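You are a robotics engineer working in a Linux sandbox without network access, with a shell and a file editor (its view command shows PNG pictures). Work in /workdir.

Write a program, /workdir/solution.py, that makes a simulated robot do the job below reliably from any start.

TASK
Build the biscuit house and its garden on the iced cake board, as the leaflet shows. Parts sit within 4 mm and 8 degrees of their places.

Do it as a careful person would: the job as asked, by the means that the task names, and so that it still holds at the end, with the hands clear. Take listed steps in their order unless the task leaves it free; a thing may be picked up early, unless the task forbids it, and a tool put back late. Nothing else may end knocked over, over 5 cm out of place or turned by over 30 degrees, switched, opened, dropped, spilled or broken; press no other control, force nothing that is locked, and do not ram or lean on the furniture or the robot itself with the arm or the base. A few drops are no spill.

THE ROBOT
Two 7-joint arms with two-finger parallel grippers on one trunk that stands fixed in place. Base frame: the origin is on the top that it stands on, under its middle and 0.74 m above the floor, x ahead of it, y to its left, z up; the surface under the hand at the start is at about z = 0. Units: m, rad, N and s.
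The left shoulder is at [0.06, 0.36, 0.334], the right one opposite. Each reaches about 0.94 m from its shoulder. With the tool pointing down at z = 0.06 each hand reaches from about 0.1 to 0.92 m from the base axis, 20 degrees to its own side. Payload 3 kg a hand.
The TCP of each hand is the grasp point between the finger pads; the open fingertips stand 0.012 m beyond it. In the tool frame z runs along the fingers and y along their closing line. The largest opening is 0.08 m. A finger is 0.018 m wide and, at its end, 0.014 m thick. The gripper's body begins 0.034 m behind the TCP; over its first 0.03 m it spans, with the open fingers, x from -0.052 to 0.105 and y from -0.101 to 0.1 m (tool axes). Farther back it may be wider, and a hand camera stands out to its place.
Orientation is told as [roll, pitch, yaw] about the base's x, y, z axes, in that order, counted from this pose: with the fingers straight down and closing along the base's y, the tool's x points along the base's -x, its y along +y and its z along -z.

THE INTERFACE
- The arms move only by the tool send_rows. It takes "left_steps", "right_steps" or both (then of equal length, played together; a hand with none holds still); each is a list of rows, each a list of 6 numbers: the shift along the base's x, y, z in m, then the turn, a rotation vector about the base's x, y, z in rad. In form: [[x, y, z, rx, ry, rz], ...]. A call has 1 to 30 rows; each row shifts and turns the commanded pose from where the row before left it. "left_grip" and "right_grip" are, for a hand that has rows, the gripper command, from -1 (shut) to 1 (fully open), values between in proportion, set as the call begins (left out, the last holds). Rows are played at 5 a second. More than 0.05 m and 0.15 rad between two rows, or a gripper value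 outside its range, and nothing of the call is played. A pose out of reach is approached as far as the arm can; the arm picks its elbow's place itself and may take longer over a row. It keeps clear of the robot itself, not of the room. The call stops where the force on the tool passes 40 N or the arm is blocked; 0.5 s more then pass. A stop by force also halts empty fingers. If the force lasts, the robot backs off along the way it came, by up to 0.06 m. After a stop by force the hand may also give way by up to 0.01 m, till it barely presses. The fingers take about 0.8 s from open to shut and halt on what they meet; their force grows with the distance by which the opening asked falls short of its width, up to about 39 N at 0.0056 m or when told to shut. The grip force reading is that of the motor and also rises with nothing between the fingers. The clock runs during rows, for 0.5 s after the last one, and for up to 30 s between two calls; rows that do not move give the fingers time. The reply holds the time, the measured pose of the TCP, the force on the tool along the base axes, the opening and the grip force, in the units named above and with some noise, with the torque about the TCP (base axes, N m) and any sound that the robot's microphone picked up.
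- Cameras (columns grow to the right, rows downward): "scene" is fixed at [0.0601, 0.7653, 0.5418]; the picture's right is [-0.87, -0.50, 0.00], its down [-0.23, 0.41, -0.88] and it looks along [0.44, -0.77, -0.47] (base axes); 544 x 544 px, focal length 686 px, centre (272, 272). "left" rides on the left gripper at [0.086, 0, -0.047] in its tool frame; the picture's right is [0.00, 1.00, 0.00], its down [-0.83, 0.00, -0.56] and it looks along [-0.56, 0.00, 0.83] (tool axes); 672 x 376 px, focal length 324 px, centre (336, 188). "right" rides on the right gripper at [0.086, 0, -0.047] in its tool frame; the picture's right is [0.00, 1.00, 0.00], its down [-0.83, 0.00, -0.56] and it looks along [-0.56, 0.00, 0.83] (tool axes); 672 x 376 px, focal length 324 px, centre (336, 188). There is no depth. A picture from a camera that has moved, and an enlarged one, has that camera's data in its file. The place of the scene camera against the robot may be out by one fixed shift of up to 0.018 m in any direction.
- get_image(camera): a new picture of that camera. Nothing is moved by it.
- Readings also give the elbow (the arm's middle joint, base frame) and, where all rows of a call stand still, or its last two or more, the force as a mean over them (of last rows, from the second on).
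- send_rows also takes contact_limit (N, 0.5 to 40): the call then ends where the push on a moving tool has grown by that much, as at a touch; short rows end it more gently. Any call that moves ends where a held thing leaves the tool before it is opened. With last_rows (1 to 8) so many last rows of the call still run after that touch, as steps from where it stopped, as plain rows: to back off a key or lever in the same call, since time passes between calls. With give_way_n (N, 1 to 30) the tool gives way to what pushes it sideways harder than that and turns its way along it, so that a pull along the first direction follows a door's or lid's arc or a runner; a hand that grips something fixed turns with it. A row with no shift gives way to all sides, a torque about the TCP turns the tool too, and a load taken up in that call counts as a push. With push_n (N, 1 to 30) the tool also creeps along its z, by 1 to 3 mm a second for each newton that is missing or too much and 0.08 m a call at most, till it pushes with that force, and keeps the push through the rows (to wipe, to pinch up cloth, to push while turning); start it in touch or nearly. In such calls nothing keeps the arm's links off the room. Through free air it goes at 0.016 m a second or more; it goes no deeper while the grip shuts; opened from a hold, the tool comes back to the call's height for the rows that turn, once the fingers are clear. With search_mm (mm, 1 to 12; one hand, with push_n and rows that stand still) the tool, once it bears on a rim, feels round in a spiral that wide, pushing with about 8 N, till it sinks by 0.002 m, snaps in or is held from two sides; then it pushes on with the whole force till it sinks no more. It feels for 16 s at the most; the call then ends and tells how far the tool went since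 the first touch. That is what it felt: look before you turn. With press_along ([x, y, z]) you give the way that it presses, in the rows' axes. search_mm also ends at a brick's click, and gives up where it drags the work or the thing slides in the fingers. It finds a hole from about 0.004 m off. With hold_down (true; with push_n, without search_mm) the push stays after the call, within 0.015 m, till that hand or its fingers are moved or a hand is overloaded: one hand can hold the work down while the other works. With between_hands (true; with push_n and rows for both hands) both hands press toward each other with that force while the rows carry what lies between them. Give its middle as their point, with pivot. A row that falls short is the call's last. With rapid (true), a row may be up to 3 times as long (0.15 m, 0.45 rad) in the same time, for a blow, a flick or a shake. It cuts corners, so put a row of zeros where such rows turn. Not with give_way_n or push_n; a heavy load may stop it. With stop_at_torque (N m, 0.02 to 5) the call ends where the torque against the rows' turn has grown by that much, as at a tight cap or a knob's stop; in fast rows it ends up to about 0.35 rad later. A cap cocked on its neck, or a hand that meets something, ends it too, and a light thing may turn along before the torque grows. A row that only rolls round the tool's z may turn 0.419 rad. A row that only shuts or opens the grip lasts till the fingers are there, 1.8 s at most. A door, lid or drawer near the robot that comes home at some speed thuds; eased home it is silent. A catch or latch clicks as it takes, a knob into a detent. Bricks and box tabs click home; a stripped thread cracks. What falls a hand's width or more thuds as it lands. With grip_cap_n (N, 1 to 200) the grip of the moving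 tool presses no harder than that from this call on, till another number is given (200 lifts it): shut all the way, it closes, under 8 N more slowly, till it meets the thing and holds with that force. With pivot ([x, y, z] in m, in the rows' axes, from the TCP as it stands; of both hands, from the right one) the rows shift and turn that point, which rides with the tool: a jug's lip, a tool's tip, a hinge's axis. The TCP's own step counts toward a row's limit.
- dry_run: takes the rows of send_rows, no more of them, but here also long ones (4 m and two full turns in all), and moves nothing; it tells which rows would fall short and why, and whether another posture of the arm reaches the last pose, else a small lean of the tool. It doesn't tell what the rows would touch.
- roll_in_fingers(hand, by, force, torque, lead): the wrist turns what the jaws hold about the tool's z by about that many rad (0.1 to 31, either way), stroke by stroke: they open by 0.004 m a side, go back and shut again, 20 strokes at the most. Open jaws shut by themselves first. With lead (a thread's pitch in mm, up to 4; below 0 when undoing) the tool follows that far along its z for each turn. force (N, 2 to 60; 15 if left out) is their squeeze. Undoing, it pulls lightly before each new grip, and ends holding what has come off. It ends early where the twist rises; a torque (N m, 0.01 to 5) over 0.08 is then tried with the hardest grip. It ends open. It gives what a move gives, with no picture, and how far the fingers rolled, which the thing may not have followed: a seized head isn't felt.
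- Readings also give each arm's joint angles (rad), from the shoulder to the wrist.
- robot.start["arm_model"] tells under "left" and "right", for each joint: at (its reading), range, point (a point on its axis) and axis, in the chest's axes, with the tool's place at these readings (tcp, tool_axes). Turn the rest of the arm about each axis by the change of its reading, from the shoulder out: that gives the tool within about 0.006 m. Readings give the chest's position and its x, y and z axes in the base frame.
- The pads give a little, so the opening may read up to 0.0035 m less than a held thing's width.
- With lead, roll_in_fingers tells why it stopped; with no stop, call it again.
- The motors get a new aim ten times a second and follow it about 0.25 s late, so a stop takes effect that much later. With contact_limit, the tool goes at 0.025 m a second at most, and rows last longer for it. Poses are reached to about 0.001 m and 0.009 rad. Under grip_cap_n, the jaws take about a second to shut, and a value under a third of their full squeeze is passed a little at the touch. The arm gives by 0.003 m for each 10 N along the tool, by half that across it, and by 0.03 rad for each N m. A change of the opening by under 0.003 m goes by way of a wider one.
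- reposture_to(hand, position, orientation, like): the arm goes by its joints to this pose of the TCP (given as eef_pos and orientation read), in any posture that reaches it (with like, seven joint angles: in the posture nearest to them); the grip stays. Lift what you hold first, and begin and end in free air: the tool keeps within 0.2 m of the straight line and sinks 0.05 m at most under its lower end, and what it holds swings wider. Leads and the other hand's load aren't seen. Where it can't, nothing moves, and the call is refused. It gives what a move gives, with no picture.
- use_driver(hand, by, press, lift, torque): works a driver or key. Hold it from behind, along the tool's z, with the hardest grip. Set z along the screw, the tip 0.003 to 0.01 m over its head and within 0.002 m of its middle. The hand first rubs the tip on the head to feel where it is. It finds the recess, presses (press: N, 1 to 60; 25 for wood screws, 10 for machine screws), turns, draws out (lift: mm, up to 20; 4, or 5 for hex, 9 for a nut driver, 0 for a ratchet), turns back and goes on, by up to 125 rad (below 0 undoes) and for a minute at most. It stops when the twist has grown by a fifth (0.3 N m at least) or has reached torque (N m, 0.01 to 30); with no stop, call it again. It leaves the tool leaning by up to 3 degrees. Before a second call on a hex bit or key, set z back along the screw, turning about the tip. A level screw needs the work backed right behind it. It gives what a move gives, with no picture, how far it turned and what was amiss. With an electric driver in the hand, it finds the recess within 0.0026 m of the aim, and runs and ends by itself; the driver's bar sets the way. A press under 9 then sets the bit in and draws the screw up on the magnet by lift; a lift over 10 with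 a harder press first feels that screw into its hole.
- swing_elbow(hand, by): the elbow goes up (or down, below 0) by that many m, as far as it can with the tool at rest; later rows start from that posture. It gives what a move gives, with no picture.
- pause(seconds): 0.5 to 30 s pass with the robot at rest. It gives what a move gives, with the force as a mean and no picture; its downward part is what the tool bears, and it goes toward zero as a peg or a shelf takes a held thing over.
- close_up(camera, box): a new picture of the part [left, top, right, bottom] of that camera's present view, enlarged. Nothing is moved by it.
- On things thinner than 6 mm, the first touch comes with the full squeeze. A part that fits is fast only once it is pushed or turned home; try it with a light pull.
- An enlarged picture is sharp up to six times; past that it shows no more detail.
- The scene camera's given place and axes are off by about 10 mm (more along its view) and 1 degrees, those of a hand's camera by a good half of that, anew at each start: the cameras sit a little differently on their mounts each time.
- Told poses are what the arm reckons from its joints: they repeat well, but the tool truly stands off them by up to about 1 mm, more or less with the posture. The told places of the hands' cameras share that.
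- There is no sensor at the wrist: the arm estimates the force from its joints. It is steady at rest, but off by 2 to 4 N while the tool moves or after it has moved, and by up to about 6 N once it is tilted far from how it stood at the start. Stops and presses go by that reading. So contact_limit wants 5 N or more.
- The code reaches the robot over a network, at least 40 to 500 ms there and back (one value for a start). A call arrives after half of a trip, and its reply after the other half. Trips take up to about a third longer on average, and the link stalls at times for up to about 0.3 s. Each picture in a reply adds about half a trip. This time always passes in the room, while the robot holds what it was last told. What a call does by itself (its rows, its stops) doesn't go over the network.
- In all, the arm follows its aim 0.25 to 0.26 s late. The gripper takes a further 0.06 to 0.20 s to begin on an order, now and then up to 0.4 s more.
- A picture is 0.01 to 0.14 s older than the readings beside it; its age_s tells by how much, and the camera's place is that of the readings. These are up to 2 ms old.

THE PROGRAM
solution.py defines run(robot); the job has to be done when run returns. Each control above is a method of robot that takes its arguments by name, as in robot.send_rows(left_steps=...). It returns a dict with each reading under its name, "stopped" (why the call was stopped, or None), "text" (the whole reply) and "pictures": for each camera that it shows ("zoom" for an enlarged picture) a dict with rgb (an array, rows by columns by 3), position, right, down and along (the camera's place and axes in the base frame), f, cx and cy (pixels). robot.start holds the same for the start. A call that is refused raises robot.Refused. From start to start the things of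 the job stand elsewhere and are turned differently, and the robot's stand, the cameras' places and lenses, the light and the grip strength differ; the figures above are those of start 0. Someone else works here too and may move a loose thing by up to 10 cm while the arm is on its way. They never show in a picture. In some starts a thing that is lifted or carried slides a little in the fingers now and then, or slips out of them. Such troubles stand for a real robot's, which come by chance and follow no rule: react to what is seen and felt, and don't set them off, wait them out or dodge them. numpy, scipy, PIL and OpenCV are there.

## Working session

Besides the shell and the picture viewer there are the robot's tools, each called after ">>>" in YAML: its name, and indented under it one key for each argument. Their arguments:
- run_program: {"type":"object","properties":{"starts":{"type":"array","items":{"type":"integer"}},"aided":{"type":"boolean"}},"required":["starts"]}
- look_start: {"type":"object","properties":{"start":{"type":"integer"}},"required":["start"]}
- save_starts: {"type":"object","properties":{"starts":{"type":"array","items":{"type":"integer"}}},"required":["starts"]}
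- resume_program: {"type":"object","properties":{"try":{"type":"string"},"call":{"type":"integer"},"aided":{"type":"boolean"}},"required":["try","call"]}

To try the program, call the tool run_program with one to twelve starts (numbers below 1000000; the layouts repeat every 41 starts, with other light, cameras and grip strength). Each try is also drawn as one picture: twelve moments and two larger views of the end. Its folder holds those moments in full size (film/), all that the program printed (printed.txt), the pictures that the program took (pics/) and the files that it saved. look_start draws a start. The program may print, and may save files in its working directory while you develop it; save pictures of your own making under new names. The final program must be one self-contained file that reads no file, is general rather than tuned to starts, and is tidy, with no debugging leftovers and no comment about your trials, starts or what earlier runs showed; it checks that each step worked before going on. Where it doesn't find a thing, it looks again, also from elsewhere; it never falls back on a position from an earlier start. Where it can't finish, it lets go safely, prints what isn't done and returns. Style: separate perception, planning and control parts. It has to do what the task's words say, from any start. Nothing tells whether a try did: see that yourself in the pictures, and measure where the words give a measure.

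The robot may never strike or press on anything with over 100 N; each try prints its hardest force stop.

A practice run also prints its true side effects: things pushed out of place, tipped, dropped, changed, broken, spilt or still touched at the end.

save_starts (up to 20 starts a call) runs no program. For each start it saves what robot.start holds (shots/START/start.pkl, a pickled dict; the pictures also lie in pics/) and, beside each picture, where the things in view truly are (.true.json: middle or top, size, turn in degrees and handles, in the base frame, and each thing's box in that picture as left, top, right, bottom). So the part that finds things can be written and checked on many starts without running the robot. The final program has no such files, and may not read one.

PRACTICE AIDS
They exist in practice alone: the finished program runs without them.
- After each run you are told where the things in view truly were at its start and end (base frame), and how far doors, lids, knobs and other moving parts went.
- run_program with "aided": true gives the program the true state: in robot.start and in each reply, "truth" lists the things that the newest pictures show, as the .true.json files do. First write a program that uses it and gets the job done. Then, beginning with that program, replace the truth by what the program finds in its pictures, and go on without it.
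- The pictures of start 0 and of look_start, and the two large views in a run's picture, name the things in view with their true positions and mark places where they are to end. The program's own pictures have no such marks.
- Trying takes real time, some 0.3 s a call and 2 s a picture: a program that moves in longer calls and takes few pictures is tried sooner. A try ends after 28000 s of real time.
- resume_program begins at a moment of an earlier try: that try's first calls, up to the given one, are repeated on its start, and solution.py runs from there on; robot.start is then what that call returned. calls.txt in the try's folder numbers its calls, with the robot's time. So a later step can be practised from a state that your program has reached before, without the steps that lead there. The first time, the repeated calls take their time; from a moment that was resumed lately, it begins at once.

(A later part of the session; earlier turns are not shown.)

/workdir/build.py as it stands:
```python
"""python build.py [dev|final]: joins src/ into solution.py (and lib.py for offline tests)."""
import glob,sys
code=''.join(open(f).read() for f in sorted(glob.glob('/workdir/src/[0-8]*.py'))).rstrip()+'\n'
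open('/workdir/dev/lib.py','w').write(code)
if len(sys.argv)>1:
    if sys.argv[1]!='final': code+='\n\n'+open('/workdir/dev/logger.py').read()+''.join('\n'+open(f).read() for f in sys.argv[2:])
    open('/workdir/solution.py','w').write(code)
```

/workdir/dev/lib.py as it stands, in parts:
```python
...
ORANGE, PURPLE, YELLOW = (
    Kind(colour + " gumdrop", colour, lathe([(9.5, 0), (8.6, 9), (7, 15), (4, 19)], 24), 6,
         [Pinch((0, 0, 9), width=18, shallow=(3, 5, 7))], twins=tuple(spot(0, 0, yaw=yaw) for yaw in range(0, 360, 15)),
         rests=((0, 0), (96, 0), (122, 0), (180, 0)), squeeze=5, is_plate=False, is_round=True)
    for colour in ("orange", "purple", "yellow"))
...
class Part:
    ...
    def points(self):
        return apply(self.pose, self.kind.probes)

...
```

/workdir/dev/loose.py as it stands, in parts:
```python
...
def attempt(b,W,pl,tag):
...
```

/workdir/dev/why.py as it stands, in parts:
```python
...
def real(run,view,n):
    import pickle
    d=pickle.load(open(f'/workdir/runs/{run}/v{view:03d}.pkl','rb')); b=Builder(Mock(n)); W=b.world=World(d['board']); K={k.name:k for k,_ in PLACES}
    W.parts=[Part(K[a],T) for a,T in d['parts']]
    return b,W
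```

```bash
cd /workdir && cat src/30_see.py
```

```text
# ======================================================================================
# Perception
# ======================================================================================

# For each colour, the hue (degrees) and the saturation at which it begins, is full, fades and ends.
TINTS = {
    "biscuit": ((17, 21, 31, 35), (0.42, 0.54, 1, 2)),
    "chocolate": ((-8, 2, 21, 25), (0.2, 0.3, 0.72, 0.85)),
    "red": ((-20, -10, 9, 14), (0.48, 0.6, 1, 2)),
    "green": ((80, 100, 150, 165), (0.18, 0.3, 1, 2)),
    "yellow": ((36, 41, 56, 64), (0.58, 0.7, 1, 2)),
    "orange": ((10, 15, 28, 33), (0.66, 0.78, 1, 2)),
    "purple": ((-115, -100, -60, -40), (0.22, 0.36, 1, 2)),
    "mark": ((0, 10, 34, 44), (0.12, 0.24, 1, 2)),
}
PIPING = 2 * MM  # the width of the white lines on the biscuits
WHITE = 170  # the level to which the board's icing is brought in each camera


@dataclass(eq=False)
class Part:
    kind: Kind
    pose: np.ndarray

    @property
    def middle(self):
        return self.kind.middle(self.pose)

    @property
    def points(self):
        return apply(self.pose, self.kind.probes)

    @property
    def skin(self):
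        return apply(self.pose, self.kind.skin)

    @property
    def stands(self):
        """Whether it is a plate on its foot."""
        return self.kind.is_plate and angle(self.pose[:3, 2], Z) < 30 * DEGREE

    def is_at(self, frame, within):
        return np.less(self.kind.offset(self.pose, frame), within).all()


@dataclass(eq=False)
class Lens:
    """What is learnt about an arm's camera: how it truly sits on its mount, and its colour cast."""
    arm: Arm
    mount: np.ndarray = field(default_factory=lambda: np.eye(4))
    gains: np.ndarray = field(default_factory=lambda: np.ones(3))


class World:
    """What is known of the board, the parts and the room."""

    def __init__(self, board):
        self.board = board
        self.parts = []
        self.steps = [[Part(kind, board @ frame) for kind, frame in step] for step in LEAFLET]
        self.places = [place for step in self.steps for place in step]
        self.slots = [Part(kind, board @ frame) for kind, frame in SLOTS]
        self.fixtures = apply(board, np.vstack([ICING, SLOT_RAILS]))
        self.supports = Boxes(SUPPORTS, board)
        self.furniture = [Boxes(FURNITURE, board), Boxes(LEAFLET_ZONE, board @ LEAFLET_STAND)]
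        self.area = Boxes(WORK_AREA, board)

    def cloud(self, *without):
        """Points on all the small things."""
        return np.vstack([self.fixtures] + [part.skin for part in self.parts if part not in without])

    def room(self, points):
        """How far points are from the furniture."""
        return np.min([boxes.distance(points) for boxes in self.furniture], 0)

    def floor(self, points):
        """The height of the board, the tray or the table under points."""
        flat = apply(inverse(self.board), points)[..., None, :2]
        over = (np.abs(flat - self.supports.middle[:, :2]) <= self.supports.half[:, :2]).all(-1)
        tops = self.supports.limits[:, 2, 1]
        return self.board[2, 3] + np.where(over, tops, tops.min()).max(-1)

    def missing(self):
        """A kind for each part whose place is not known."""
        return list((Counter(kind for kind, _ in PLACES) - Counter(part.kind for part in self.parts)).elements())


class View:
    """One picture of a hand camera. robot_balls stand for what the robot itself hides in it."""

    def __init__(self, picture, lens, posture, robot_balls):
        axes = np.column_stack([picture["right"], picture["down"], picture["along"]])
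        self.told = pose(picture["position"], turn(turn_vector(axes)))
        self.focal, self.centre = picture["f"], np.array([picture["cx"], picture["cy"]]) - 0.5
        self.rgb = cv2.GaussianBlur(np.asarray(picture["rgb"], np.float32), (0, 0), 0.7)
        self.size = np.array(self.rgb.shape[1::-1])
        self.lens, self.posture, self.robot_balls = lens, posture, robot_balls
        self.tints = {}
        self.place()

    def place(self):
        """Reckon where the camera truly was, by what is known of it and its arm now."""
        self.frame = self.lens.arm.error(self.posture) @ self.told @ self.lens.mount
        self.eye = self.frame[:3, 3]

    def project(self, points):
        """The pixels of points, and the size of a pixel at each."""
        local = apply(inverse(self.frame), points)
        scale = np.maximum(local[..., 2], MM) / self.focal
        return local[..., :2] / scale[..., None] + self.centre, scale

    def rays(self, pixels):
        return balls((pixels - self.centre) / self.focal, 1) @ self.frame[:3, :3].T

    def read(self, image, points):
        """The values of an image at a two-dimensional array of points; 0 outside it."""
        pixels = np.clip(self.project(points)[0], -9, 9999).astype(np.float32)
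        return cv2.remap(image, pixels, None, cv2.INTER_LINEAR)

    def tint(self, colour):
        """How well each pixel has this colour, from 0 to 1."""
        if colour == "white" and colour not in self.tints:
            self.tints[colour] = np.float32(np.interp((self.rgb * self.lens.gains).min(2) / WHITE, (0.35, 1), (0, 1)))
        if colour not in self.tints:
            hue, saturation, value = cv2.split(cv2.cvtColor(self.rgb * np.float32(self.lens.gains), cv2.COLOR_RGB2HSV))
            hues, saturations = TINTS[colour]
            self.tints[colour] = np.float32(np.interp((hue + 180) % 360 - 180, hues, (0, 1, 1, 0))
                                            * np.interp(saturation, saturations, (0, 1, 1, 0))
                                            * np.interp(saturation * value, (4, 9), (0, 1)))
        return self.tints[colour]

    def shows(self, points, cloud):
        """Which points are in the picture and not behind the robot or the cloud."""
        pixels = self.project(points)[0]
        inside = ((pixels > 5) & (pixels < self.size - 6)).all(1)
        if inside.any():
            inside[inside] = ~hidden(self.eye, points[inside], np.vstack([self.robot_balls, balls(cloud, 0.7 * GRAIN)]))
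        return inside

    def covered(self, blockers):
        """The pixels on which balls appear."""
        pixels, scale = self.project(blockers[:, :3])
        radii = blockers[:, 3] / scale
        near = (scale * self.focal > blockers[:, 3]) & (np.abs(pixels - self.size / 2) < self.size / 2 + radii[:, None]).all(1)
        mask = np.zeros(self.rgb.shape[:2], np.uint8)
        circles = np.round(np.c_[pixels, radii][near]).astype(int)
        small = circles[:, 2] <= 4
        for u, v, r in circles[~small].tolist():
            cv2.circle(mask, (u, v), r, 1, -1)
        circles = circles[small & ((circles[:, :2] >= 0) & (circles[:, :2] < self.size)).all(1)]
        for r in np.unique(circles[:, 2]):
            dots = np.zeros_like(mask)
            dots[tuple(circles[circles[:, 2] == r, 1::-1].T)] = 1
            mask |= cv2.dilate(dots, cv2.getStructuringElement(cv2.MORPH_ELLIPSE, (2 * r + 1,) * 2))
        return mask > 0


def hidden(eye, points, blockers):
    """Which points have one of the balls between them and the eye."""
    rays, others, radii = points - eye, blockers[:, :3] - eye, blockers[:, 3]
    axis, spans = rays.mean(0), length(others)
    near = angle(others, axis) < angle(rays, axis).max() + np.arcsin(np.minimum(1, radii / spans))
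    near &= spans < length(rays).max()
    along = unit(rays) @ others[near].T
    passed = along > np.sqrt(np.maximum(spans[near] ** 2 - radii[near] ** 2, 0))
    return (passed & (along < length(rays)[:, None] - MM)).any(1)


# ---- Fitting a known shape to the edges in pictures -----------------------------------

@dataclass
class Fit:
    pose: np.ndarray
    count: int  # the number of points on the visible outline that lie on an edge of the right colour
    missed: int  # and the number that do not
    roughness: float  # their mean distance from it, from 0 to 1 for those that missed
    doubt: float  # how far a corner may be off

    @property
    def support(self):
        return self.count / max(self.count + self.missed, 1)

    @property
    def good(self):
        return self.support > 0.6 and self.count >= 12

    @property
    def certain(self):
        return self.good and self.roughness < 0.3 and self.doubt < 1.5 * MM


def slack(shifts_mm, turns_degrees, axes=np.eye(3), lever=np.zeros(3)):
    """How far a pose may be off along and about some axes, as a matrix that scales six unit errors.

    The lever leads from the point that the part would turn about to its middle.
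    """
    result = np.kron(np.eye(2), axes) * np.r_[np.ones(3) * shifts_mm * MM, np.ones(3) * turns_degrees * DEGREE]
    result[:3] += np.cross(result[3:].T, lever).T
    return result


def trace(view, colour, points, outward, reach):
    """Seek the border of a colour across an outline.

    Gives how far out it lies at each point, whether it was found, and whether it could have been:
    against a background of the same colour it cannot.
    """
    scale = view.project(points)[1]
    half = int(min(2 * reach / np.median(scale), 160)) + 12
    steps = np.arange(-half, half + 1) / 2
    line = points[:, None] + (scale[:, None] * steps)[..., None] * outward[:, None]
    sideways = (unit(np.cross(outward, points - view.eye)) * scale[:, None])[:, None]
    rgb, tint = (np.mean([view.read(image, line + k * sideways) for k in (-1, 0, 1)], 0)
                 for image in (view.rgb, view.tint(colour)))
    tint = grey_closing(tint, (1, 1 + 2 * int(PIPING / np.median(scale))))
    slope = length(gaussian_filter1d(rgb, 1.2, axis=1, order=1))
    within = np.roll(maximum_filter1d(tint, 5, axis=1), 4, 1)
    beyond = np.roll(minimum_filter1d(tint, 5, axis=1), -5, 1)
    contrast = np.clip(within - beyond, 0, 1)
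    peak = (slope >= np.roll(slope, 1, 1)) & (slope > np.roll(slope, -1, 1)) & (np.abs(steps) < steps[-1] - 4)
    score = peak * (contrast > 0.3) * (slope > 0.8) * contrast * np.sqrt(slope) / (1 + (steps / steps[-1]) ** 2)
    row, best = np.arange(len(points)), score.argmax(1)
    before, top, after = (slope[row, best + k] for k in (-1, 0, 1))
    offsets = (steps[best] + 0.25 * (before - after) / np.minimum(before - 2 * top + after, -1e-6)) * scale
    return offsets, score[row, best] > 0, beyond[:, half] < 0.5


def borders(view, kind, frame, reach, cloud):
    """The visible outline of a part: points, outward directions, and what trace finds there."""
    result = [(np.zeros((0, 3)), np.zeros((0, 3)), np.zeros(0), np.zeros(0, bool), np.zeros(0, bool))]
    for colour, solid in kind.coats.items():
        points, outward = solid.outline(apply(inverse(frame), view.eye))
        points, outward = apply(frame, points), outward @ frame[:3, :3].T
        rest = [apply(frame, other.skin) for other in kind.coats.values() if other is not solid]
        seen = view.shows(points, np.vstack([cloud] + rest))
        if seen.any():
            result.append((points[seen], outward[seen]) + trace(view, colour, points[seen], outward[seen], reach))
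    return tuple(map(np.concatenate, zip(*result)))


def fit_outline(kind, guess, leeway, views, cloud, reaches=(5, 3, 2, 1.5), start=None):
    """Move a part from its guessed pose, within a leeway made by slack, onto its edges in the views.

    Each view may be shifted a little against the others, and may show the part a little swollen or shrunk.
    """
    stiffness = block_diag(np.linalg.inv(leeway @ leeway.T), np.eye(4 * len(views)) / (0.3 * MM) ** 2)
    frame = guess if start is None else start
    for reach in np.array(reaches) * MM:
        traced = [borders(view, kind, frame, reach + 0.5 * MM, cloud) for view in views]
        points, outward, offsets, found, telling = map(np.concatenate, zip(*traced))
        middle = kind.middle(frame)
        rates = np.c_[outward, np.cross(points - middle, outward), block_diag(*(balls(one[1], 1) for one in traced))]
        drift = np.r_[middle - kind.middle(guess), difference(guess, frame)[3:], np.zeros(4 * len(views))]
        step = np.zeros(len(drift))
        for width in (2, 1, 0.6, 0.4, 0.3, 0.3):
            weighted = rates.T * found / (1 + ((rates @ step - offsets) / (width * reach)) ** 2) / MM ** 2
            spread = np.linalg.inv(weighted @ rates + stiffness)
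            step = spread @ (weighted @ offsets - stiffness @ drift)
        frame = shifted(about(middle, step[3:6]) @ frame, step[:3])
    misses = np.where(found, np.minimum(np.abs(rates @ step - offsets) / reach, 1), 1)
    on_edge = misses < 1
    counted = on_edge | telling
    extremes = kind.solid.vertices * (Z if kind.is_round else 1)
    levers = np.cross((apply(frame, extremes) - middle)[:, None], np.eye(3))
    corners = np.concatenate([np.broadcast_to(np.eye(3), levers.shape), levers], 2)
    doubt = np.sqrt(np.einsum("nij,jk,nik->n", corners, spread[:6, :6], corners).max())
    return Fit(frame, on_edge.sum(), (telling & ~on_edge).sum(), misses[counted].mean() if counted.any() else 1, doubt)


# ---- The board and the cameras --------------------------------------------------------

def levelled(board):
    return pose((*board[:2, 3], BOARD_HEIGHT), turn(Z * np.arctan2(board[1, 0], board[0, 0])))


def match_board(view, yaws):
    """The board's rough pose, from a likeness of it slid over the picture as laid flat, and how alike they are."""
    cell, half = 2.5 * MM, 84
    ray = view.rays(view.centre[None])[0]
    ahead = view.eye + ray * (BOARD_HEIGHT - view.eye[2]) / ray[2]
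    ground = ahead + np.insert(np.mgrid[-200:200, -200:200].transpose(1, 2, 0) * cell, 2, 0, 2)
    valid = view.read(np.float32(~view.covered(view.robot_balls)), ground)
    flat = np.log(view.read(view.rgb.min(2), ground) + 10)

    def detail(image, weight):
        fine, coarse = (cv2.GaussianBlur(image * weight, (0, 0), s) / (cv2.GaussianBlur(weight, (0, 0), s) + 1e-3)
                        for s in (1.2, 8))
        return np.clip(fine - coarse, -0.4, 0.4) * weight

    flat, matches = detail(flat, np.float32(valid > 0.99)), []
    sheet = np.array([(-116, -156, 0), (116, -156, 0), (116, 156, 0), (-116, 156, 0)]) * MM
    for yaw in yaws:
        axes = turn(Z * yaw)
        likeness = np.zeros((2 * half + 1,) * 2, np.float32)
        for polygon, shade in [(sheet, 1)] + [(strip, -0.3) for strip in MARKS.strips]:
            cv2.fillConvexPoly(likeness, np.int32(((polygon @ axes.T)[:, 1::-1] / cell + half) * 16), shade, shift=4)
        scores = cv2.matchTemplate(flat, detail(likeness, np.ones_like(likeness)), cv2.TM_CCORR)
        row, column = np.unravel_index(scores.argmax(), scores.shape)
        matches.append((scores.max(), pose(ground[row + half, column + half], axes)))
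    return max(matches, key=lambda match: match[0])[1]


def see_board(view, yaws):
    """Fit the board in one view; also sets the camera's colour gains from its white icing."""
    rough = match_board(view, yaws)
    sheet = apply(rough, np.insert(np.mgrid[-0.1:0.1:20j, -0.14:0.14:20j].reshape(2, -1).T, 2, 0, 1))
    sheet = sheet[view.shows(sheet, np.zeros((0, 3)))]
    if len(sheet) > 50:
        white = np.median(view.read(view.rgb, sheet[None])[0], 0)
        view.lens.gains = WHITE / white
    return fit_outline(BOARD, rough, slack(8, (1, 1, 4)), [view], apply(rough, ICING), (7, 5, 3, 2, 1.2, 1.2))


def calibrate(sightings):
    """From the board's pose in each of several views, learn the mounts and the joints; gives its true pose."""
    board, lenses, lines = levelled(next(iter(sightings.values()))), list({view.lens: 0 for view in sightings}), []
    for view, seen in sightings.items():
        points, outward, offsets, found, _ = borders(view, BOARD, seen, 1.2 * MM, apply(seen, ICING))
        normals = unit(outward + unit(view.eye - points) * (offsets / length(view.eye - points))[:, None])
        lines.append((view, apply(inverse(seen), points[found]), normals[found] @ view.frame[:3, :3]))
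    # The unknowns and their usual sizes: the board's place and turn; each mount and its joints; each view's own error.
    sizes = np.r_[0.05, 0.05, 0.0002, 0.1, np.tile([0.005] * 3 + [0.01] * 3 + [0.0015] * 7, len(lenses)),
                  np.tile([0.0001] * 3 + [0.0003] * 4, len(lines))]
    start, values = board, np.zeros(len(sizes))
    for width in np.geomspace(20, 0.3, 10) * MM:
        shared, own, gaps = [], [], []
        for (view, points, normals), error in zip(lines, values[-7 * len(lines):].reshape(-1, 7)):
            points, normals = apply(board, points), normals @ view.frame[:3, :3].T
            axes, pivots = view.lens.arm.joints(view.lens.arm.motions(view.posture)[0])
            by_mount = -np.c_[normals @ view.frame[:3, :3], np.cross(points - view.eye, normals) @ view.frame[:3, :3]]
            by_joints = -(np.cross(axes, points[:, None] - pivots) * normals[:, None]).sum(2)
            shared.append(np.hstack([normals, np.cross(points - board[:3, 3], normals)[:, 2:]]
                                    + [np.c_[by_mount, by_joints] * (lens is view.lens) for lens in lenses]))
            own.append(balls(by_mount, 1))
            gaps.append(((points - view.eye) * normals).sum(1) + own[-1] @ error)
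        rates, gaps = np.c_[np.vstack(shared), block_diag(*own)], np.concatenate(gaps)
        weighted = rates.T / (1 + (gaps / width) ** 2) / (0.3 * MM) ** 2
        values -= np.linalg.solve(weighted @ rates + np.diag(sizes ** -2), weighted @ gaps + values / sizes ** 2)
        board = shifted(start @ pose(axes=turn(Z * values[3])), values[:3])
        for lens, learnt in zip(lenses, values[4:-7 * len(lines)].reshape(-1, 13)):
            lens.mount, lens.arm.offsets = pose(learnt[:3], turn(learnt[3:6])), learnt[6:].copy()
        for view in sightings:
            view.place()
    return board


def recalibrate(views, board):
    """Calibrate with every view that shows some of the marks near where they are expected."""
    fits = {view: fit_outline(BOARD, board, slack(3, 1), [view], apply(board, ICING), (4, 3, 2, 1.2)) for view in views}
    board = calibrate({view: fit.pose for view, fit in fits.items() if fit.support > 0.8 and fit.count > 25})
    for view in views:
        view.place()
    return board


# ---- Finding parts --------------------------------------------------------------------

class Evidence:
    """Scores poses of a kind by whether they fall on its colour, where nothing known accounts for that."""

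    def __init__(self, kind, views, cloud):
        self.kind, self.views, self.fresh, self.gaps, self.excused = kind, views, [], [], []
        self.probes = (kind.probes - kind.solid.middle) * (1 - MM / kind.solid.half)
        for view in views:
            known = view.covered(np.vstack([view.robot_balls, balls(cloud, 0.7 * GRAIN)]))
            fresh = np.uint8((view.tint(kind.colour) > 0.4) & ~known)
            fresh = cv2.morphologyEx(fresh, cv2.MORPH_OPEN, np.ones((2, 2), np.uint8))
            piping = np.ones((1 + 2 * round(view.focal / 110),) * 2, np.uint8)
            fresh = cv2.morphologyEx(fresh, cv2.MORPH_CLOSE, piping)
            others = np.max([view.tint(colour) for colour in {*TINTS, *kind.coats} - {"mark"}], 0) > 0.6
            self.fresh.append(np.argwhere(fresh)[:, ::-1])
            self.gaps.append(cv2.distanceTransform(1 - fresh, cv2.DIST_L2, 3).clip(0, 999))
            self.excused.append(np.float32(np.where(known, 0, np.where(others, -0.3, -1))))

    def score(self, middles, axes, blur):
        """Summed over the views: 1 if all of the part is on fresh colour, down to -1 if blur away from it."""
        points = middles[:, None] + self.probes @ axes.transpose(0, 2, 1)
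        total = np.zeros(len(middles))
        for view, gaps, excused in zip(self.views, self.gaps, self.excused):
            pixels, scale = view.project(points)
            inside = ((pixels >= 0) & (pixels <= view.size - 1)).all(2)
            column, row = np.int32(pixels[inside] + 0.5).T
            marks = np.zeros(inside.shape)
            marks[inside] = np.maximum(1 - 2 * gaps[row, column] * scale[inside] / blur, excused[row, column])
            total += marks.mean(1)
        return total

    def climb(self, middles, axes, leeway, allowed=lambda middles, axes: True):
        """Improve many guesses side by side by ever smaller random steps; gives the best pose."""
        for size, blur, keep in zip(np.geomspace(1, 0.1, 20), np.geomspace(14, 3, 20), np.geomspace(32, 4, 20)):
            best = np.argsort(-self.score(middles, axes, blur * MM))[:int(keep)]
            steps = RANDOM.normal(size=(len(best), 14, 6)) * (RANDOM.random((len(best), 14, 6)) < 0.6) @ leeway.T * size
            steps[:, 0] = 0
            middles = (middles[best, None] + steps[..., :3]).reshape(-1, 3)
            axes = turn(steps[..., 3:].reshape(-1, 3)) @ np.repeat(axes[best], 14, 0)
            scores = np.where(allowed(middles, axes), self.score(middles, axes, blur * MM), -99).reshape(-1, 14)
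            winners = (np.arange(len(best)) * 14 + scores.argmax(1))[np.argsort(-scores.max(1))]
            middles, axes = middles[winners], axes[winners]
        return pose(middles[0] - axes[0] @ self.kind.solid.middle, axes[0])

    def guesses(self, world):
        """Middles and axes of random resting poses that each put a point of the part on a fresh pixel."""
        corners = self.kind.solid.vertices - self.kind.solid.middle
        result = [(np.zeros((0, 3)), np.zeros((0, 3, 3)))]
        for view, pixels in zip(self.views, self.fresh):
            count = min(2500, 2 * len(pixels))
            if count:
                axes = resting_axes(self.kind, RANDOM.integers(len(self.kind.rests), size=count), RANDOM.uniform(0, 360, count))
                rays = view.rays(RANDOM.choice(pixels, count))
                arms = (axes @ RANDOM.choice(self.probes, count)[..., None])[..., 0]
                heights = arms[:, 2] - (axes[:, 2] @ corners.T).min(1)
                middles = np.tile(world.board[:3, 3], (count, 1))
                for _ in range(2):
                    spans = (world.floor(middles) + heights - view.eye[2]) / np.minimum(rays[:, 2], -0.01)
                    middles = view.eye + spans[:, None] * rays - arms
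                result.append((middles, axes))
        return map(np.concatenate, zip(*result))


def resting_axes(kind, rests, yaws):
    return Rotation.from_euler("xyz", np.c_[np.array(kind.rests)[rests], yaws], degrees=True).as_matrix()


def ways_to_lie(kind, guess):
    """The axes of the resting poses that look much like a guessed pose."""
    if kind.is_round:
        ways = [(rest, yaw) for rest, (tip, _) in enumerate(kind.rests) for yaw in range(0, 360, 60 if tip % 180 else 360)]
        return resting_axes(kind, *np.array(ways).T)
    ups, result = resting_axes(kind, np.arange(len(kind.rests)), np.zeros(len(kind.rests)))[:, 2], []
    for quarter, up in itertools.product(Rotation.create_group("O").as_matrix(), ups):
        axes = guess[:3, :3] @ quarter
        if angle(axes @ up, Z) < 60 * DEGREE and (abs(quarter[1, 1]) > 0.5 or not kind.is_plate):
            level = pose(axes=turn(unit(np.cross(axes @ up, Z)) * angle(axes @ up, Z)) @ axes)
            if all(kind.offset(level, pose(axes=other))[1] > 10 * DEGREE for other in result):
                result.append(level[:3, :3])
    return result


def fit_resting(kind, guess, views, world, cloud):
    """Fit a loose part: flat on what is under it, unless a tilted pose is clearly better."""
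    middle, corners = kind.middle(guess), kind.solid.vertices - kind.solid.middle
    leeway, fits = slack((5, 5, 0.3), (0.3, 0.3, 40 if kind.is_round else 12)), []
    for axes in ways_to_lie(kind, guess):
        drop = middle[2] + (corners @ axes[2]).min() - world.floor(middle)
        fits.append(fit_outline(kind, pose(middle - axes @ kind.solid.middle - drop * Z, axes), leeway, views, cloud))
    fits.sort(key=lambda fit: fit.roughness)
    tilted = min((fit_outline(kind, start, slack(5, 15), views, cloud, (7, 5, 3, 2, 1.5))
                  for start in [guess] + [fit.pose for fit in fits[:3]]), key=lambda fit: fit.roughness)
    return tilted if not fits or tilted.roughness < fits[0].roughness - 0.1 else fits[0]


def nearest_views(views, point, count=6):
    """The views that have a point in them, the most detailed first."""
    showing = [view for view in views if view.shows(point[None], np.zeros((0, 3)))[0]]
    return sorted(showing, key=lambda view: view.project(point)[1])[:count]


def search(kind, views, world):
    """Find one more part of a kind anywhere in the views; gives a Fit or None."""
    cloud = world.cloud()
    evidence, solids = Evidence(kind, views, cloud), cKDTree(cloud)

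    def allowed(middles, axes):
        points = middles[:, None] + evidence.probes[:12] @ axes.transpose(0, 2, 1)
        above = (points[..., 2] - world.floor(points)).min(1, initial=0) > -3 * MM
        return above & (world.area.distance(middles) < 0) & (world.room(middles) > 5 * MM)

    middles, axes = evidence.guesses(world)
    scores = np.where(allowed(middles, axes), evidence.score(middles, axes, 14 * MM), -99)
    for _ in range(4):
        if scores.max(initial=0) < 0.5:
            break
        near = (length(middles - middles[scores.argmax()]) < kind.radius) & (scores > -99)
        scores[near] = -99
        guess = evidence.climb(middles[near], axes[near], slack((9, 9, 3), (6, 6, 14)), allowed)
        close = nearest_views(views, kind.middle(guess))
        if len(close) > 1:
            fit = fit_resting(kind, guess, close, world, cloud)
            if fit.good and np.mean(solids.query(apply(fit.pose, kind.probes))[0] < 2.5 * MM) < 0.5:
                return fit
    return None


def leeway_at_rest(part):
    """How a part can be off while it rests: along and leaning if it stands between rails, else on the level."""
    if part.stands:
        return slack((4, 1, 0.5), (4, 0.7, 1.5), part.pose[:3, :3], part.middle - part.pose[:3, 3])
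    return slack((4, 4, 1), (2, 2, 6))


def leeway_in_hand(part, tool):
    """How a held part can be off: it slides and turns between the pads."""
    return slack((2, 0.5, 2), (1.2, 3, 1.2), tool[:3, :3], part.middle - apply(tool, PAD))


def track(kind, guess, leeway, views, cloud):
    """Fit a part that should be near a guessed pose, also if it has slid or tipped somewhat."""
    fit = fit_outline(kind, guess, leeway, views, cloud)
    if fit.support > 0.85:
        return fit
    steps = RANDOM.normal(size=(900, 6)) * RANDOM.uniform(1, 4, (900, 1)) @ leeway.T
    found = Evidence(kind, views, cloud).climb(kind.middle(guess) + steps[:, :3], turn(steps[:, 3:]) @ guess[:3, :3], leeway)
    other = fit_outline(kind, guess, 3 * leeway, views, cloud, start=found)
    return other if other.count * other.support > 1.15 * fit.count * fit.support else fit


def refit(part, views, world):
    """Fit a resting part anew; a loose one may lie some other way than it seemed to."""
    cloud = world.cloud(part)
    if not part.stands and part.middle[2] < world.board[2, 3] + 0.04:
        return fit_resting(part.kind, part.pose, views, world, cloud)
    return track(part.kind, part.pose, leeway_at_rest(part), views, cloud)


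def check_slots(views, world):
    """Add to the world the parts that the views show in the tray's slots."""
    expected = World(world.board)
    expected.parts = expected.slots
    for part in expected.parts:
        close = nearest_views(views, part.middle)
        if close and (fit := refit(part, close, expected)).support > 0.45:
            world.parts.append(Part(part.kind, fit.pose))


def take_stock(views, world):
    """Add to the world the missing parts that the views show, the large ones first."""
    for kind in sorted(world.missing(), key=lambda kind: -len(kind.skin)):
        if fit := search(kind, views, world):
            world.parts.append(Part(kind, fit.pose))


def seems_moved(part, views, world):
    """Whether the views speak against a part's being where it was."""
    close = nearest_views(views, part.middle)
    fit = close and fit_outline(part.kind, part.pose, leeway_at_rest(part), close, world.cloud(part))
    return bool(fit) and (fit.missed >= 12 and not fit.good or not part.is_at(fit.pose, (2.5 * MM, 4 * DEGREE)))
```

```bash
cd /workdir && cat dev/why.py; cat dev/logger.py; cat lg.sh; cat dev/only.py; cat /tmp/probe.py; ls runs | tail -8
```

```text
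import sys,time; sys.path.insert(0,'/workdir/dev')
from mock import *
import collections
# why do stances fail?
def why(s,tool,widths,wi,wo):
    if angle(tool[:3,2],-Z)>95*DEGREE: return 'tilt'
    if s.hand_room(tool,max(widths))<.6e-3: return 'hand'
    if min(s.hand_room(shifted(tool,sh*w),wd) for sh in (.15,.4,.7,1) for wd,w in zip(widths,(wi,wo)))<.6e-3: return 'handway'
    P=s.arm.postures(tool)[:8]
    if not len(P): return 'ik'
    (en,a),(ex,b)=(s.arm.approach(P,shifted(tool,w)) for w in (wi,wo))
    if not (a&b).any(): return 'ikway'
    g=s.gaps(np.vstack([en,P,ex]),PALM_BALLS,True)[1]; room=g.min(1).reshape(3,-1).min(0)
    if not (a&b&(room>5e-3)).any(): return 'arm'
    return 'OK'
def report(n,kind,idx,pi=0):
    m=Mock(n); b=Builder(m); W=b.world=true_world(n); done=[]
    for pl in W.places[:idx]:
        ps=[p for p in W.parts if p.kind is pl.kind and p not in done]
        if ps: ps[0].pose=pl.pose; done.append(ps[0])
    pl=W.places[idx]; p=[p for p in W.parts if p.kind is kind and p not in done][pi]; print(n,kind.name,fmt(p.pose))
    for h in HANDS:
        s=b.space(h,p); C=collections.Counter()
        for g in grips(kind):
            rank=['tilt','hand','handway','ik','ikway','arm','OK']
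            t=max((why(s,T,(g.width+EASE,g.width),-.065*T[:3,2],Z*(max(kind.sinks,25)+35)*MM) for T in [p.pose@tw@g.tool for tw in kind.twins]),key=rank.index)
            u=max((why(s,T,(g.width,g.width+EASE),Z*(kind.sinks+45)*MM,-.07*T[:3,2]) for T in [shifted(pl.pose@tw@g.tool,.002*Z) for tw in kind.twins]),key=rank.index)
            if 'OK' in (t,u): print('  ',h,(g.tool[:3,3]*1e3).round(),g.tool[:3,2].round(2),'y',g.tool[:3,1].round(),t,u)
if __name__=='__main__':
    report(5,DOOR,4); report(5,CHIMNEY,7)
def blame(s,T,ways):
    P=s.arm.postures(T)[:8]
    if not len(P): return
    A=[s.arm.approach(P,shifted(T,w)) for w in ways]; ok=A[0][1]&A[1][1]
    if not ok.any(): return
    Q=np.stack([A[0][0],P,A[1][0]],1)[ok]; best=None
    for q in Q:
        c,gp=s.gaps(q,PALM_BALLS,True); i,j=np.unravel_index(gp.argmin(),gp.shape); pt=c[i,j]; d=length(s.other_arm[:,:3]-pt)-s.other_arm[:,3]
        o=dict(trunk=TRUNK.distance(pt[None])[0],other=d.min(),room=s.world.room(pt[None])[0],sup=s.world.supports.distance(pt[None])[0] if j<11 else 9,cloud=s.tree.query(pt)[0] if j<11 else 9)
        k=min(o,key=o.get); r=(round(gp[i,j]*1e3),'stage %d ball %d %s %.0f(%d)'%(i,j,k,o[k]*1e3,d.argmin()),pt.round(2).tolist(),q[1].round(1).tolist())
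        best=max(best or r,r)
    return best
def setup(n,kind,idx):
    b=Builder(Mock(n)); W=b.world=true_world(n); done=[]
    for pl in W.places[:idx]:
        ps=[p for p in W.parts if p.kind is pl.kind and p not in done]
        if ps: ps[0].pose=pl.pose; done.append(ps[0])
    return b,W,[p for p in W.parts if p.kind is kind and p not in done][0]
def real(run,view,n):
    import pickle
    d=pickle.load(open(f'/workdir/runs/{run}/v{view:03d}.pkl','rb')); b=Builder(Mock(n)); W=b.world=World(d['board']); K={k.name:k for k,_ in PLACES}
    W.parts=[Part(K[a],T) for a,T in d['parts']]
    return b,W
# ---- development logger ----
np.set_printoptions(suppress=True,linewidth=200)
import pickle as _pk, time as _tm, traceback as _tb
def _fmt(T): return '%s %s'%((T[:3,3]*1e3).round(1),Rotation.from_matrix(T[:3,:3]).as_euler('xyz',degrees=True).round(1))
def _ff(f): return 'None' if f is None else '%s sup %.2f n %d rough %.2f doubt %.2f'%(_fmt(f.pose),f.support,f.count,f.roughness,f.doubt*1e3)
_S=dict(n=0,calls=0,truth={},builder=None); _LOG=open('log.txt','w')
def _log(*a): print('[%d %.0fs cpu%.0f]'%(_S['calls'],_S.get('clock',0),_tm.process_time()),*a,file=_LOG,flush=True)
_call0=Body._call
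def _call1(self,control,**a):
    _S['calls']+=1
    try: r=_call0(self,control,**a)
    except self.robot.Refused as e: _S['calls']-=1; _log('REFUSED',e,a.get('hand') and self.posture(a['hand']),np.round(a.get('like',0),2)); raise
    _S['clock']=self.readings['clock']; _S['lasttruth']=r.get('truth')
    h=a.get('hand') or ('left' if 'left_steps' in a else 'right')
    odd={k:v for k,v in r.items() if not k.startswith(('left_','right_','chest')) and k not in ('clock','text','pictures','truth','taken') and v is not None and 'allow a turn' not in k}
    if control=='reposture_to':
        _log('  repost',h,np.round(a['like'],2),'dq %.2f'%np.abs(self.posture(h)-a['like']).max(),((self.tool(h)[:3,3]-a['position'])*1e3).round(1),'w',self.opening(h),odd or '')
    elif control=='send_rows':
        rows=np.array(a[h+'_steps'])
        _log('  rows',h,len(rows),(rows.sum(0)*1e3).round(1),{k:round(v,2) for k,v in a.items() if 'steps' not in k},'->',r[h+'_eef_pos'],r[h+'_orientation'],'F',r[h+'_ft_force'],'w',self.opening(h),r[h+'_finger_force'],odd or '')
    return r
Body._call=_call1
_view0=View.__init__
def _view1(self,picture,lens,q,rb):
    _view0(self,picture,lens,q,rb); self.n=_S['n']; _S['n']+=1; b=_S['builder']
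    hand=[h for h in HANDS if b.body.lenses[h] is lens][0]
    p=dict(picture); p['rgb']=cv2.imencode('.png',np.asarray(p['rgb'],'u1'))[1]
    w=b.world
    _pk.dump(dict(picture=p,hand=hand,balls=rb.astype('f4'),mount=lens.mount,offsets=lens.arm.offsets,gains=lens.gains,truth=_S.get('lasttruth'),call=_S['calls'],q=b.body.posture(hand),
        board=w and w.board,parts=w and [(q.kind.name,q.pose) for q in w.parts]),open('v%03d.pkl'%self.n,'wb'))
    _log('  view',self.n,hand,'f %.0f'%self.focal,'eye',self.eye.round(3),'along',self.frame[:3,2].round(2))
View.__init__=_view1
_b0=Builder.__init__
def _b1(self,robot): _S['builder']=self; _b0(self,robot)
Builder.__init__=_b1
def _wrap(name,say):
    f=globals()[name]
    def g(*a,**k):
        r=f(*a,**k); _log(name,say(r,*a)); return r
    globals()[name]=g
_wrap('see_board',lambda r,*a:_ff(r))
_wrap('calibrate',lambda r,s:_fmt(r)+''.join('\n     %s %s %s'%(h,_fmt(l.mount),(l.arm.offsets*1e3).round(1)) for h,l in _S['builder'].body.lenses.items()))
_wrap('search',lambda r,k,v,*a:'%s %s'%(k.name,_ff(r)))
def _saytrack(r,k,g,l,v,c,*a):
    _pk.dump(dict(kind=k.name,guess=g,leeway=l,views=[(x.n,None) for x in v],cloud=c.astype('f4'),result=r.pose),open('t%03d_%s.pkl'%(_S['calls'],k.name.split()[0]),'wb'))
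    return '%s %s %s moved %s'%(k.name,[x.n for x in v],_ff(r),_fmt(inverse(g)@r.pose))
_wrap('track',_saytrack)
_wrap('fit_resting',lambda r,k,*a:'%s %s'%(k.name,_ff(r)))
def _eul(T): return Rotation.from_matrix(T[:3,:3]@TOOL_DOWN).as_euler('xyz',degrees=True).round()
def _meth(name,say):
    f=getattr(Builder,name)
    def g(self,*a,**k):
        _log('>>',name,say(*a))
        try: return f(self,*a,**k)
        except Setback as e: _log('!!',name,e); raise
    setattr(Builder,name,g)
_meth('advance',lambda p:'%s %d'%(p[0].kind.name,len(p)))
_meth('come_to',lambda h,s:'%s %s %s goal %s'%(h,(s.tool[:3,3]*1e3).round(1),_eul(s.tool),s.goal is not None and _fmt(s.goal)))
_meth('take',lambda t:'%s %s grip %s tool %s q %s'%(t.hand,_fmt(t.part.pose),(t.grip.tool[:3,3]*1e3).round(),_eul(t.taking.tool),t.taking.postures[1].round(1)))
for _n in ('seek','review','let_go'): _meth(_n,lambda *a:'')
_run0=run
def run(robot):
    try: _run0(robot)
    except Exception: print(_tb.format_exc()[-200:]); _log(_tb.format_exc())
    print('calls',_S['calls'],'views',_S['n'],'clock',_S.get('clock'),'cpu %.0f'%_tm.process_time())
#!/bin/bash
# lg.sh RUN FROM TO [grep -v pattern]
awk -v a=$2 -v b=$3 '{ if (substr($1,1,1)=="[") n=substr($1,2)+0; if (n>=a && n<=b) print }' /workdir/runs/$1/log.txt | grep -v -E "${4:-XXXX}" | sed -E "s/ +/ /g; s/\[ /[/g; s/ [0-9]+s cpu[0-9]+\]/]/; s/'grip_cap_n'/cap/; s/'contact_limit'/lim/; s/\{'stopped': .stopped in (row [0-9]+) \((left|right) hand\): the force on the tool changed.*/TOUCH \1/; s/ \{\} / /" | cut -c1-${5:-200}
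Builder.open_places=lambda self:[p for p in self.world.steps[-1] if not self.is_filled(p)]
Builder.not_done=lambda self:[p.kind.name for p in self.world.steps[-1] if not self.sitting(p,ALLOWED)]
_sb=Builder.stand_back
def _sb1(self):
    _sb(self); T=pose((0.42,0.15,0.45),pointing(-90,-72)); self.travel('left',self.body.arms['left'].postures(T)[0]); self.body.view('left')
Builder.stand_back=_sb1
013_start7
014_start5
015_start11
016_start11
017_start1
018_start1
018_start11
018_start22
```

```bash
cd /workdir && ls runs/018_start1 | grep '^v' | tail -2; ls runs/018_start11 | grep '^v' | tail -1; cat runs/018_start1/printed.txt | tail -15; cat runs/018_start11/printed.txt; cat runs/018_start22/printed.txt; cat /tmp/s.py; grep -c REFUSED runs/018*/log.txt; grep -h REFUSED runs/018*/log.txt | cut -c1-260 | head
```

```text
v060.pkl
v061.pkl
v069.pkl
At the yellow gumdrop: no yellow gumdrop can be brought to its place.
At the yellow gumdrop: no yellow gumdrop can be brought to its place.
At the yellow gumdrop: no yellow gumdrop can be brought to its place.
At the yellow gumdrop: no yellow gumdrop can be brought to its place.
At the yellow gumdrop: no yellow gumdrop can be brought to its place.
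At the yellow gumdrop: no yellow gumdrop can be brought to its place.
At the yellow gumdrop: no yellow gumdrop can be brought to its place.
At the yellow gumdrop: no yellow gumdrop can be brought to its place.
At the yellow gumdrop: no yellow gumdrop can be brought to its place.
At the yellow gumdrop: no yellow gumdrop can be brought to its place.
Stopped: too many tries have failed.
Not in its place: yellow gumdrop.
calls 195 views 62 clock 649.0 cpu 751
The house and its garden are built.
calls 229 views 70 clock 511.6 cpu 173
The house and its garden are built.
calls 164 views 53 clock 351.8 cpu 48
import sys; sys.path.insert(0,'/workdir/dev')
from viz import *
run=sys.argv[1]; ns=eval(sys.argv[2]); cols=int(sys.argv[3]); sc=float(sys.argv[4])
show([cv2.imdecode(rec(run,n)['picture']['rgb'],1) for n in ns],cols=cols,scale=sc)
runs/018_start1/log.txt:0
runs/018_start11/log.txt:0
runs/018_start22/log.txt:0
```

```bash
cd /workdir && python build.py && python /tmp/s.py 018_start1 "[61,60,59,58]" 2 1 && cat dev/mock.py dev/loose.py dev/brute.py
```

```text
"""Kinematic stand-in for the robot."""
import sys; sys.path.insert(0,'/workdir/dev')
from viz import *
import tri
class Mock:
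    class Refused(Exception): pass
    def __init__(s,n):
        s.start=tri.start(n); s.arms={h:Arm(s.start,h) for h in HANDS}; s.q={h:s.arms[h].zero.copy() for h in HANDS}; s.w={h:.08 for h in HANDS}; s.n=0
    def out(s):
        o={'stopped':None}; s.n+=1
        for h in HANDS:
            T=s.arms[h].tool(s.q[h]); o[h+'_eef_pos']=T[:3,3]; o[h+'_orientation']=Rotation.from_matrix(T[:3,:3]@TOOL_DOWN).as_euler('xyz'); o[h+'_joint angles']=s.q[h]; o[h+'_gripper_width']=s.w[h]
        return o
    def reposture_to(s,hand,position,orientation,like): s.q[hand]=np.array(like); return s.out()
    def send_rows(s,**a):
        for h in HANDS:
            if h+'_grip' in a: s.w[h]=max(0.006,(a[h+'_grip']+1)*.04)
            for r in a.get(h+'_steps',[]):
                T=s.arms[h].tool(s.q[h]); s.q[h]=s.arms[h].approach(s.q[h][None],pose(T[:3,3]+r[:3],turn(r[3:])@T[:3,:3]))[0][0]
        return s.out()
def true_world(n):
    o=tri.offset(n); W=World(pose(o+[0.355,-0.005,0.0226]))
    for kind,xs,ys in ((WALL,(240,286),(285,)),(ROOF,(332,378),(285,)),(GABLE,(424,470),(285,)),(FENCE,(360,),(-240,-345)),(SHORT_TREE,(415,),(-240,-345)),(TALL_TREE,(470,),(-240,-345)),(DOOR,(305,),(-240,))):
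        for x in xs:
            for y in ys: W.parts.append(Part(kind,shifted(spot(x,y,10,90),o)))
    for t in tri.things(n):
        for k in (CHIMNEY,ORANGE,PURPLE,YELLOW):
            if k.name in t['name']:
                R=turn(Z*t['yaw']*DEGREE)@turn(X*t['tilt']*DEGREE); T=pose(np.array(t['centre'])-R@k.solid.middle,R); T[2,3]-=(apply(T,k.skin)[:,2]-W.floor(apply(T,k.skin))).min()*(t['tilt']>0); W.parts.append(Part(k,T))
    return W
Mock.dry_run=lambda s,**a:{'text':''}
"""plan only the loose parts of some layouts"""
import sys; sys.path.insert(0,'/workdir/dev')
from plans import *
from why import setup
def attempt(b,W,pl,tag):
    b.confirm=lambda *a:None; log=[]; t=time.time()
    for k in range(4):
        plan=b.plan(pl)
        if not plan: log.append('NOPLAN'); break
        q=plan.part; sp=b.space(plan.hand)
        if not sp.route(PARKED,plan.taking.postures[0],b.body.on_tool(plan.hand)): log.append('NOROUTE')
        g=replace(plan.grip,tool=inverse(plan.taking.goal)@plan.taking.tool); b.body.held[plan.hand]=q,g
        try: st=b.choose_setting(plan)
        except Setback as x: log.append(str(x)); break
        b.body.held.clear(); q.pose=st.goal; done=q.is_at(pl.pose,WELL)
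        log.append('%s %s %s room %s%s'%(plan.hand[0],e(plan.taking.tool),(g.tool[:3,3]*1e3).round(),np.round(np.array(sp.floor_room(plan.taking.tool,plan.taking.opening))*1e3),'' if done else ' ASIDE%s %s;'%('!'*bool(plan.place),q.kind.name[:3])))
        if done: break
        q.pose=settle(q.kind,st.goal,W)
    print(tag,'%.0fs'%(time.time()-t),*log,flush=True)
if __name__=='__main__':
  lim=float(sys.argv[1])
  for n in map(int,sys.argv[2:]):
    W=true_world(n)
    for p in W.parts:
        r=length(p.middle[:2]-(.06,-.36))
        if not p.kind.is_plate and (r<lim if lim>0 else r>=-lim):
            idx=[q.kind for q in W.places].index(p.kind); b,W1,p1=setup(n,p.kind,idx); attempt(b,W1,W1.places[idx],'%d %s r=%.0f'%(n,p.kind.name[:7],r*1e3))
import sys; sys.path.insert(0,'/workdir/dev')
from why import *
np.set_printoptions(suppress=True,linewidth=200,precision=2)
def armwhy(s,T,ways):
    P=s.arm.postures(T)[:8]
    if not len(P): return (-999,'ik')
    P=np.vstack([P]+[s.arm.variants(q,T) for q in P[:4]])
    A=[s.arm.approach(P,shifted(T,w)) for w in ways]; ok=A[0][1]&A[1][1]
    if not ok.any(): return (-998,'ikway',P[0].round(1))
    best=(-997,)
    for q in np.stack([A[0][0],P,A[1][0]],1)[ok]:
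        c,gp=s.gaps(q,PALM_BALLS,True); i,j=np.unravel_index(gp.argmin(),gp.shape); pt=c[i,j]; d=length(s.other_arm[:,:3]-pt)-s.other_arm[:,3]; own=s.arm.balls(q[i],PALM_BALLS)[0]; R=own[j+6,3]; do=length(own[:10,:3]-pt)-own[:10,3]
        o=dict(stand=s.arm.stand_distance(pt[None])[0],other=d.min(),room=s.world.room(pt[None])[0],sup=s.world.supports.distance(pt[None])[0],cloud=s.tree.query(pt)[0],**{'own%d'%k:x for k,x in enumerate(do)})
        k=min(o,key=lambda k:abs(o[k]-R-gp[i,j])); r=(round(gp[i,j]*1e3),'stage %d ball %d %s(%d)'%(i,j+6,k,d.argmin()),q[1].round(1).tolist())
        best=max(best,r)
    return best
if __name__=='__main__':
  n=int(sys.argv[1]); kind=globals()[sys.argv[2]]; idx=[k for k,_ in PLACES].index(kind); b,W,p=setup(n,kind,idx); S={h:b.space(h,p) for h in HANDS}; print(fmt(p.pose)); L=[]
  if kind.is_round:
    for i in range(40000):
        v=RANDOM.uniform((0,-45,3,-4,-1),(360,60,8,4,1)); ax=pointing(v[0],v[1])@turn(X*v[4]*float(sys.argv[3])*DEGREE); T=pose(p.middle-ax@(PAD+v[2]*MM*Z+v[3]*MM*X),ax)
        r=S['left'].hand_room(T,.025)
        if r>-.002: L.append((r,v,T))
  else:
    for g in grips(kind):
        for tw in kind.twins:
            T=p.pose@tw@g.tool; a,c=S['left'].past_stand(T,g.width+GAPE); T=a@T@c; r=S['left'].hand_room(T,g.width+EASE)
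            if r>-.002: L.append((r,np.r_[g.width*1e3,g.tool[2,3]*1e3,Rotation.from_matrix(T[:3,:3]@TOOL_DOWN).as_euler('xyz',degrees=True)],T))
  L.sort(key=lambda x:-x[0]); print(len(L))
  for r,v,T in L[:10]: print('%.1f'%(r*1e3),v.round(),*[armwhy(S[h],T,(.06*Z,.06*Z)) for h in HANDS])
```

View /tmp/a.png

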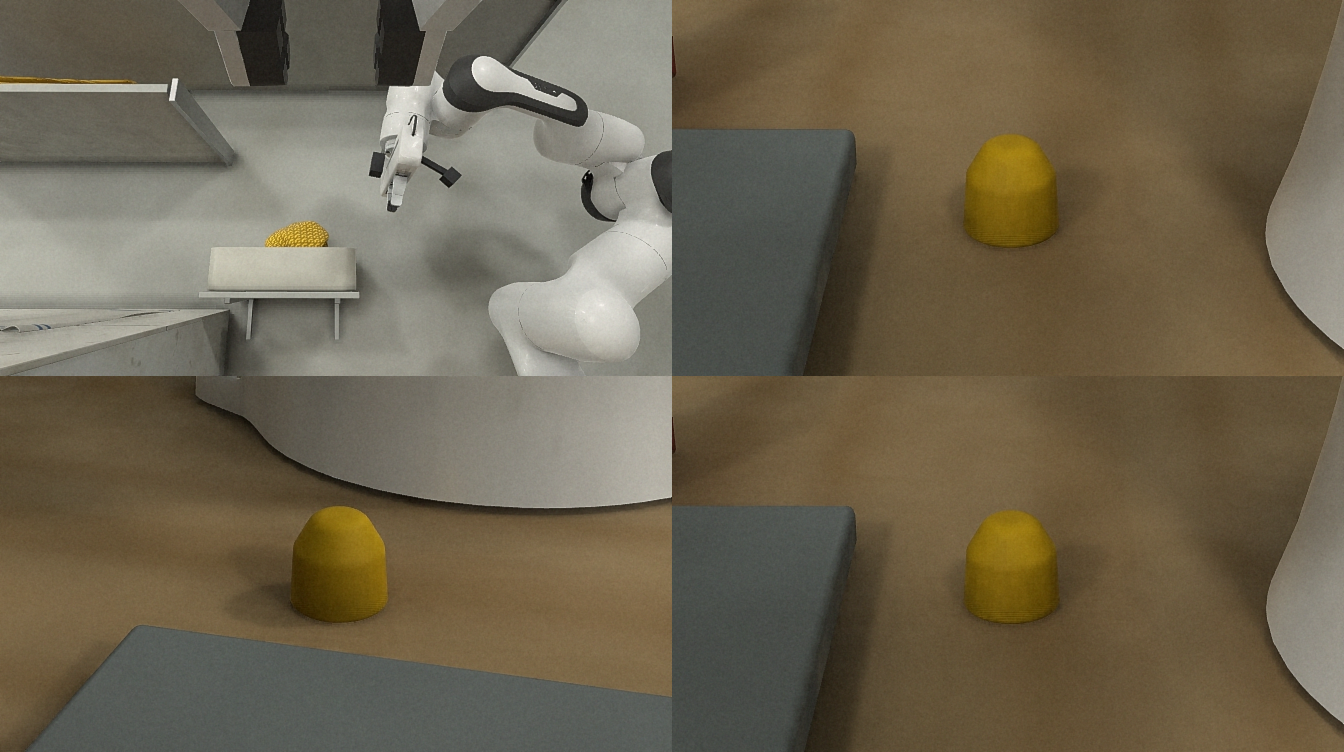

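```bash
cd /workdir && cat > /tmp/t.py <<'E'
import sys; sys.path.insert(0,'/workdir/dev')
from loose import *
from why import real
b,W=real('018_start1',60,1)
done=[]
for pl in W.places[:-1]:
    ps=[p for p in W.parts if p.kind is pl.kind and p not in done]
    ps[0].pose=pl.pose; done.append(ps[0])
p=[p for p in W.parts if p.kind is YELLOW][0]; print(fmt(p.pose),fmt(W.board), b.body.arms['right'].points[0])
attempt(b,W,W.places[-1],'real')
E
python /tmp/t.py; python dev/loose.py 0.14 1
```

```text
[ 179.3 -377.9   -0. ] [-0.  -0.  -0.4] [354.3  -5.8  22.5] [ 0.  0. -0.] [ 0.060044   -0.36017597  0.3341    ]
real 16s NOPLAN
1 yellow  r=122 13s l [  0. -30. 170.] [ 5. -5. 17.] room [1. 1.] ASIDE! yel; l [-0. 15. 60.] [ 2.  1. 19.] room [ 5. 81.]
```

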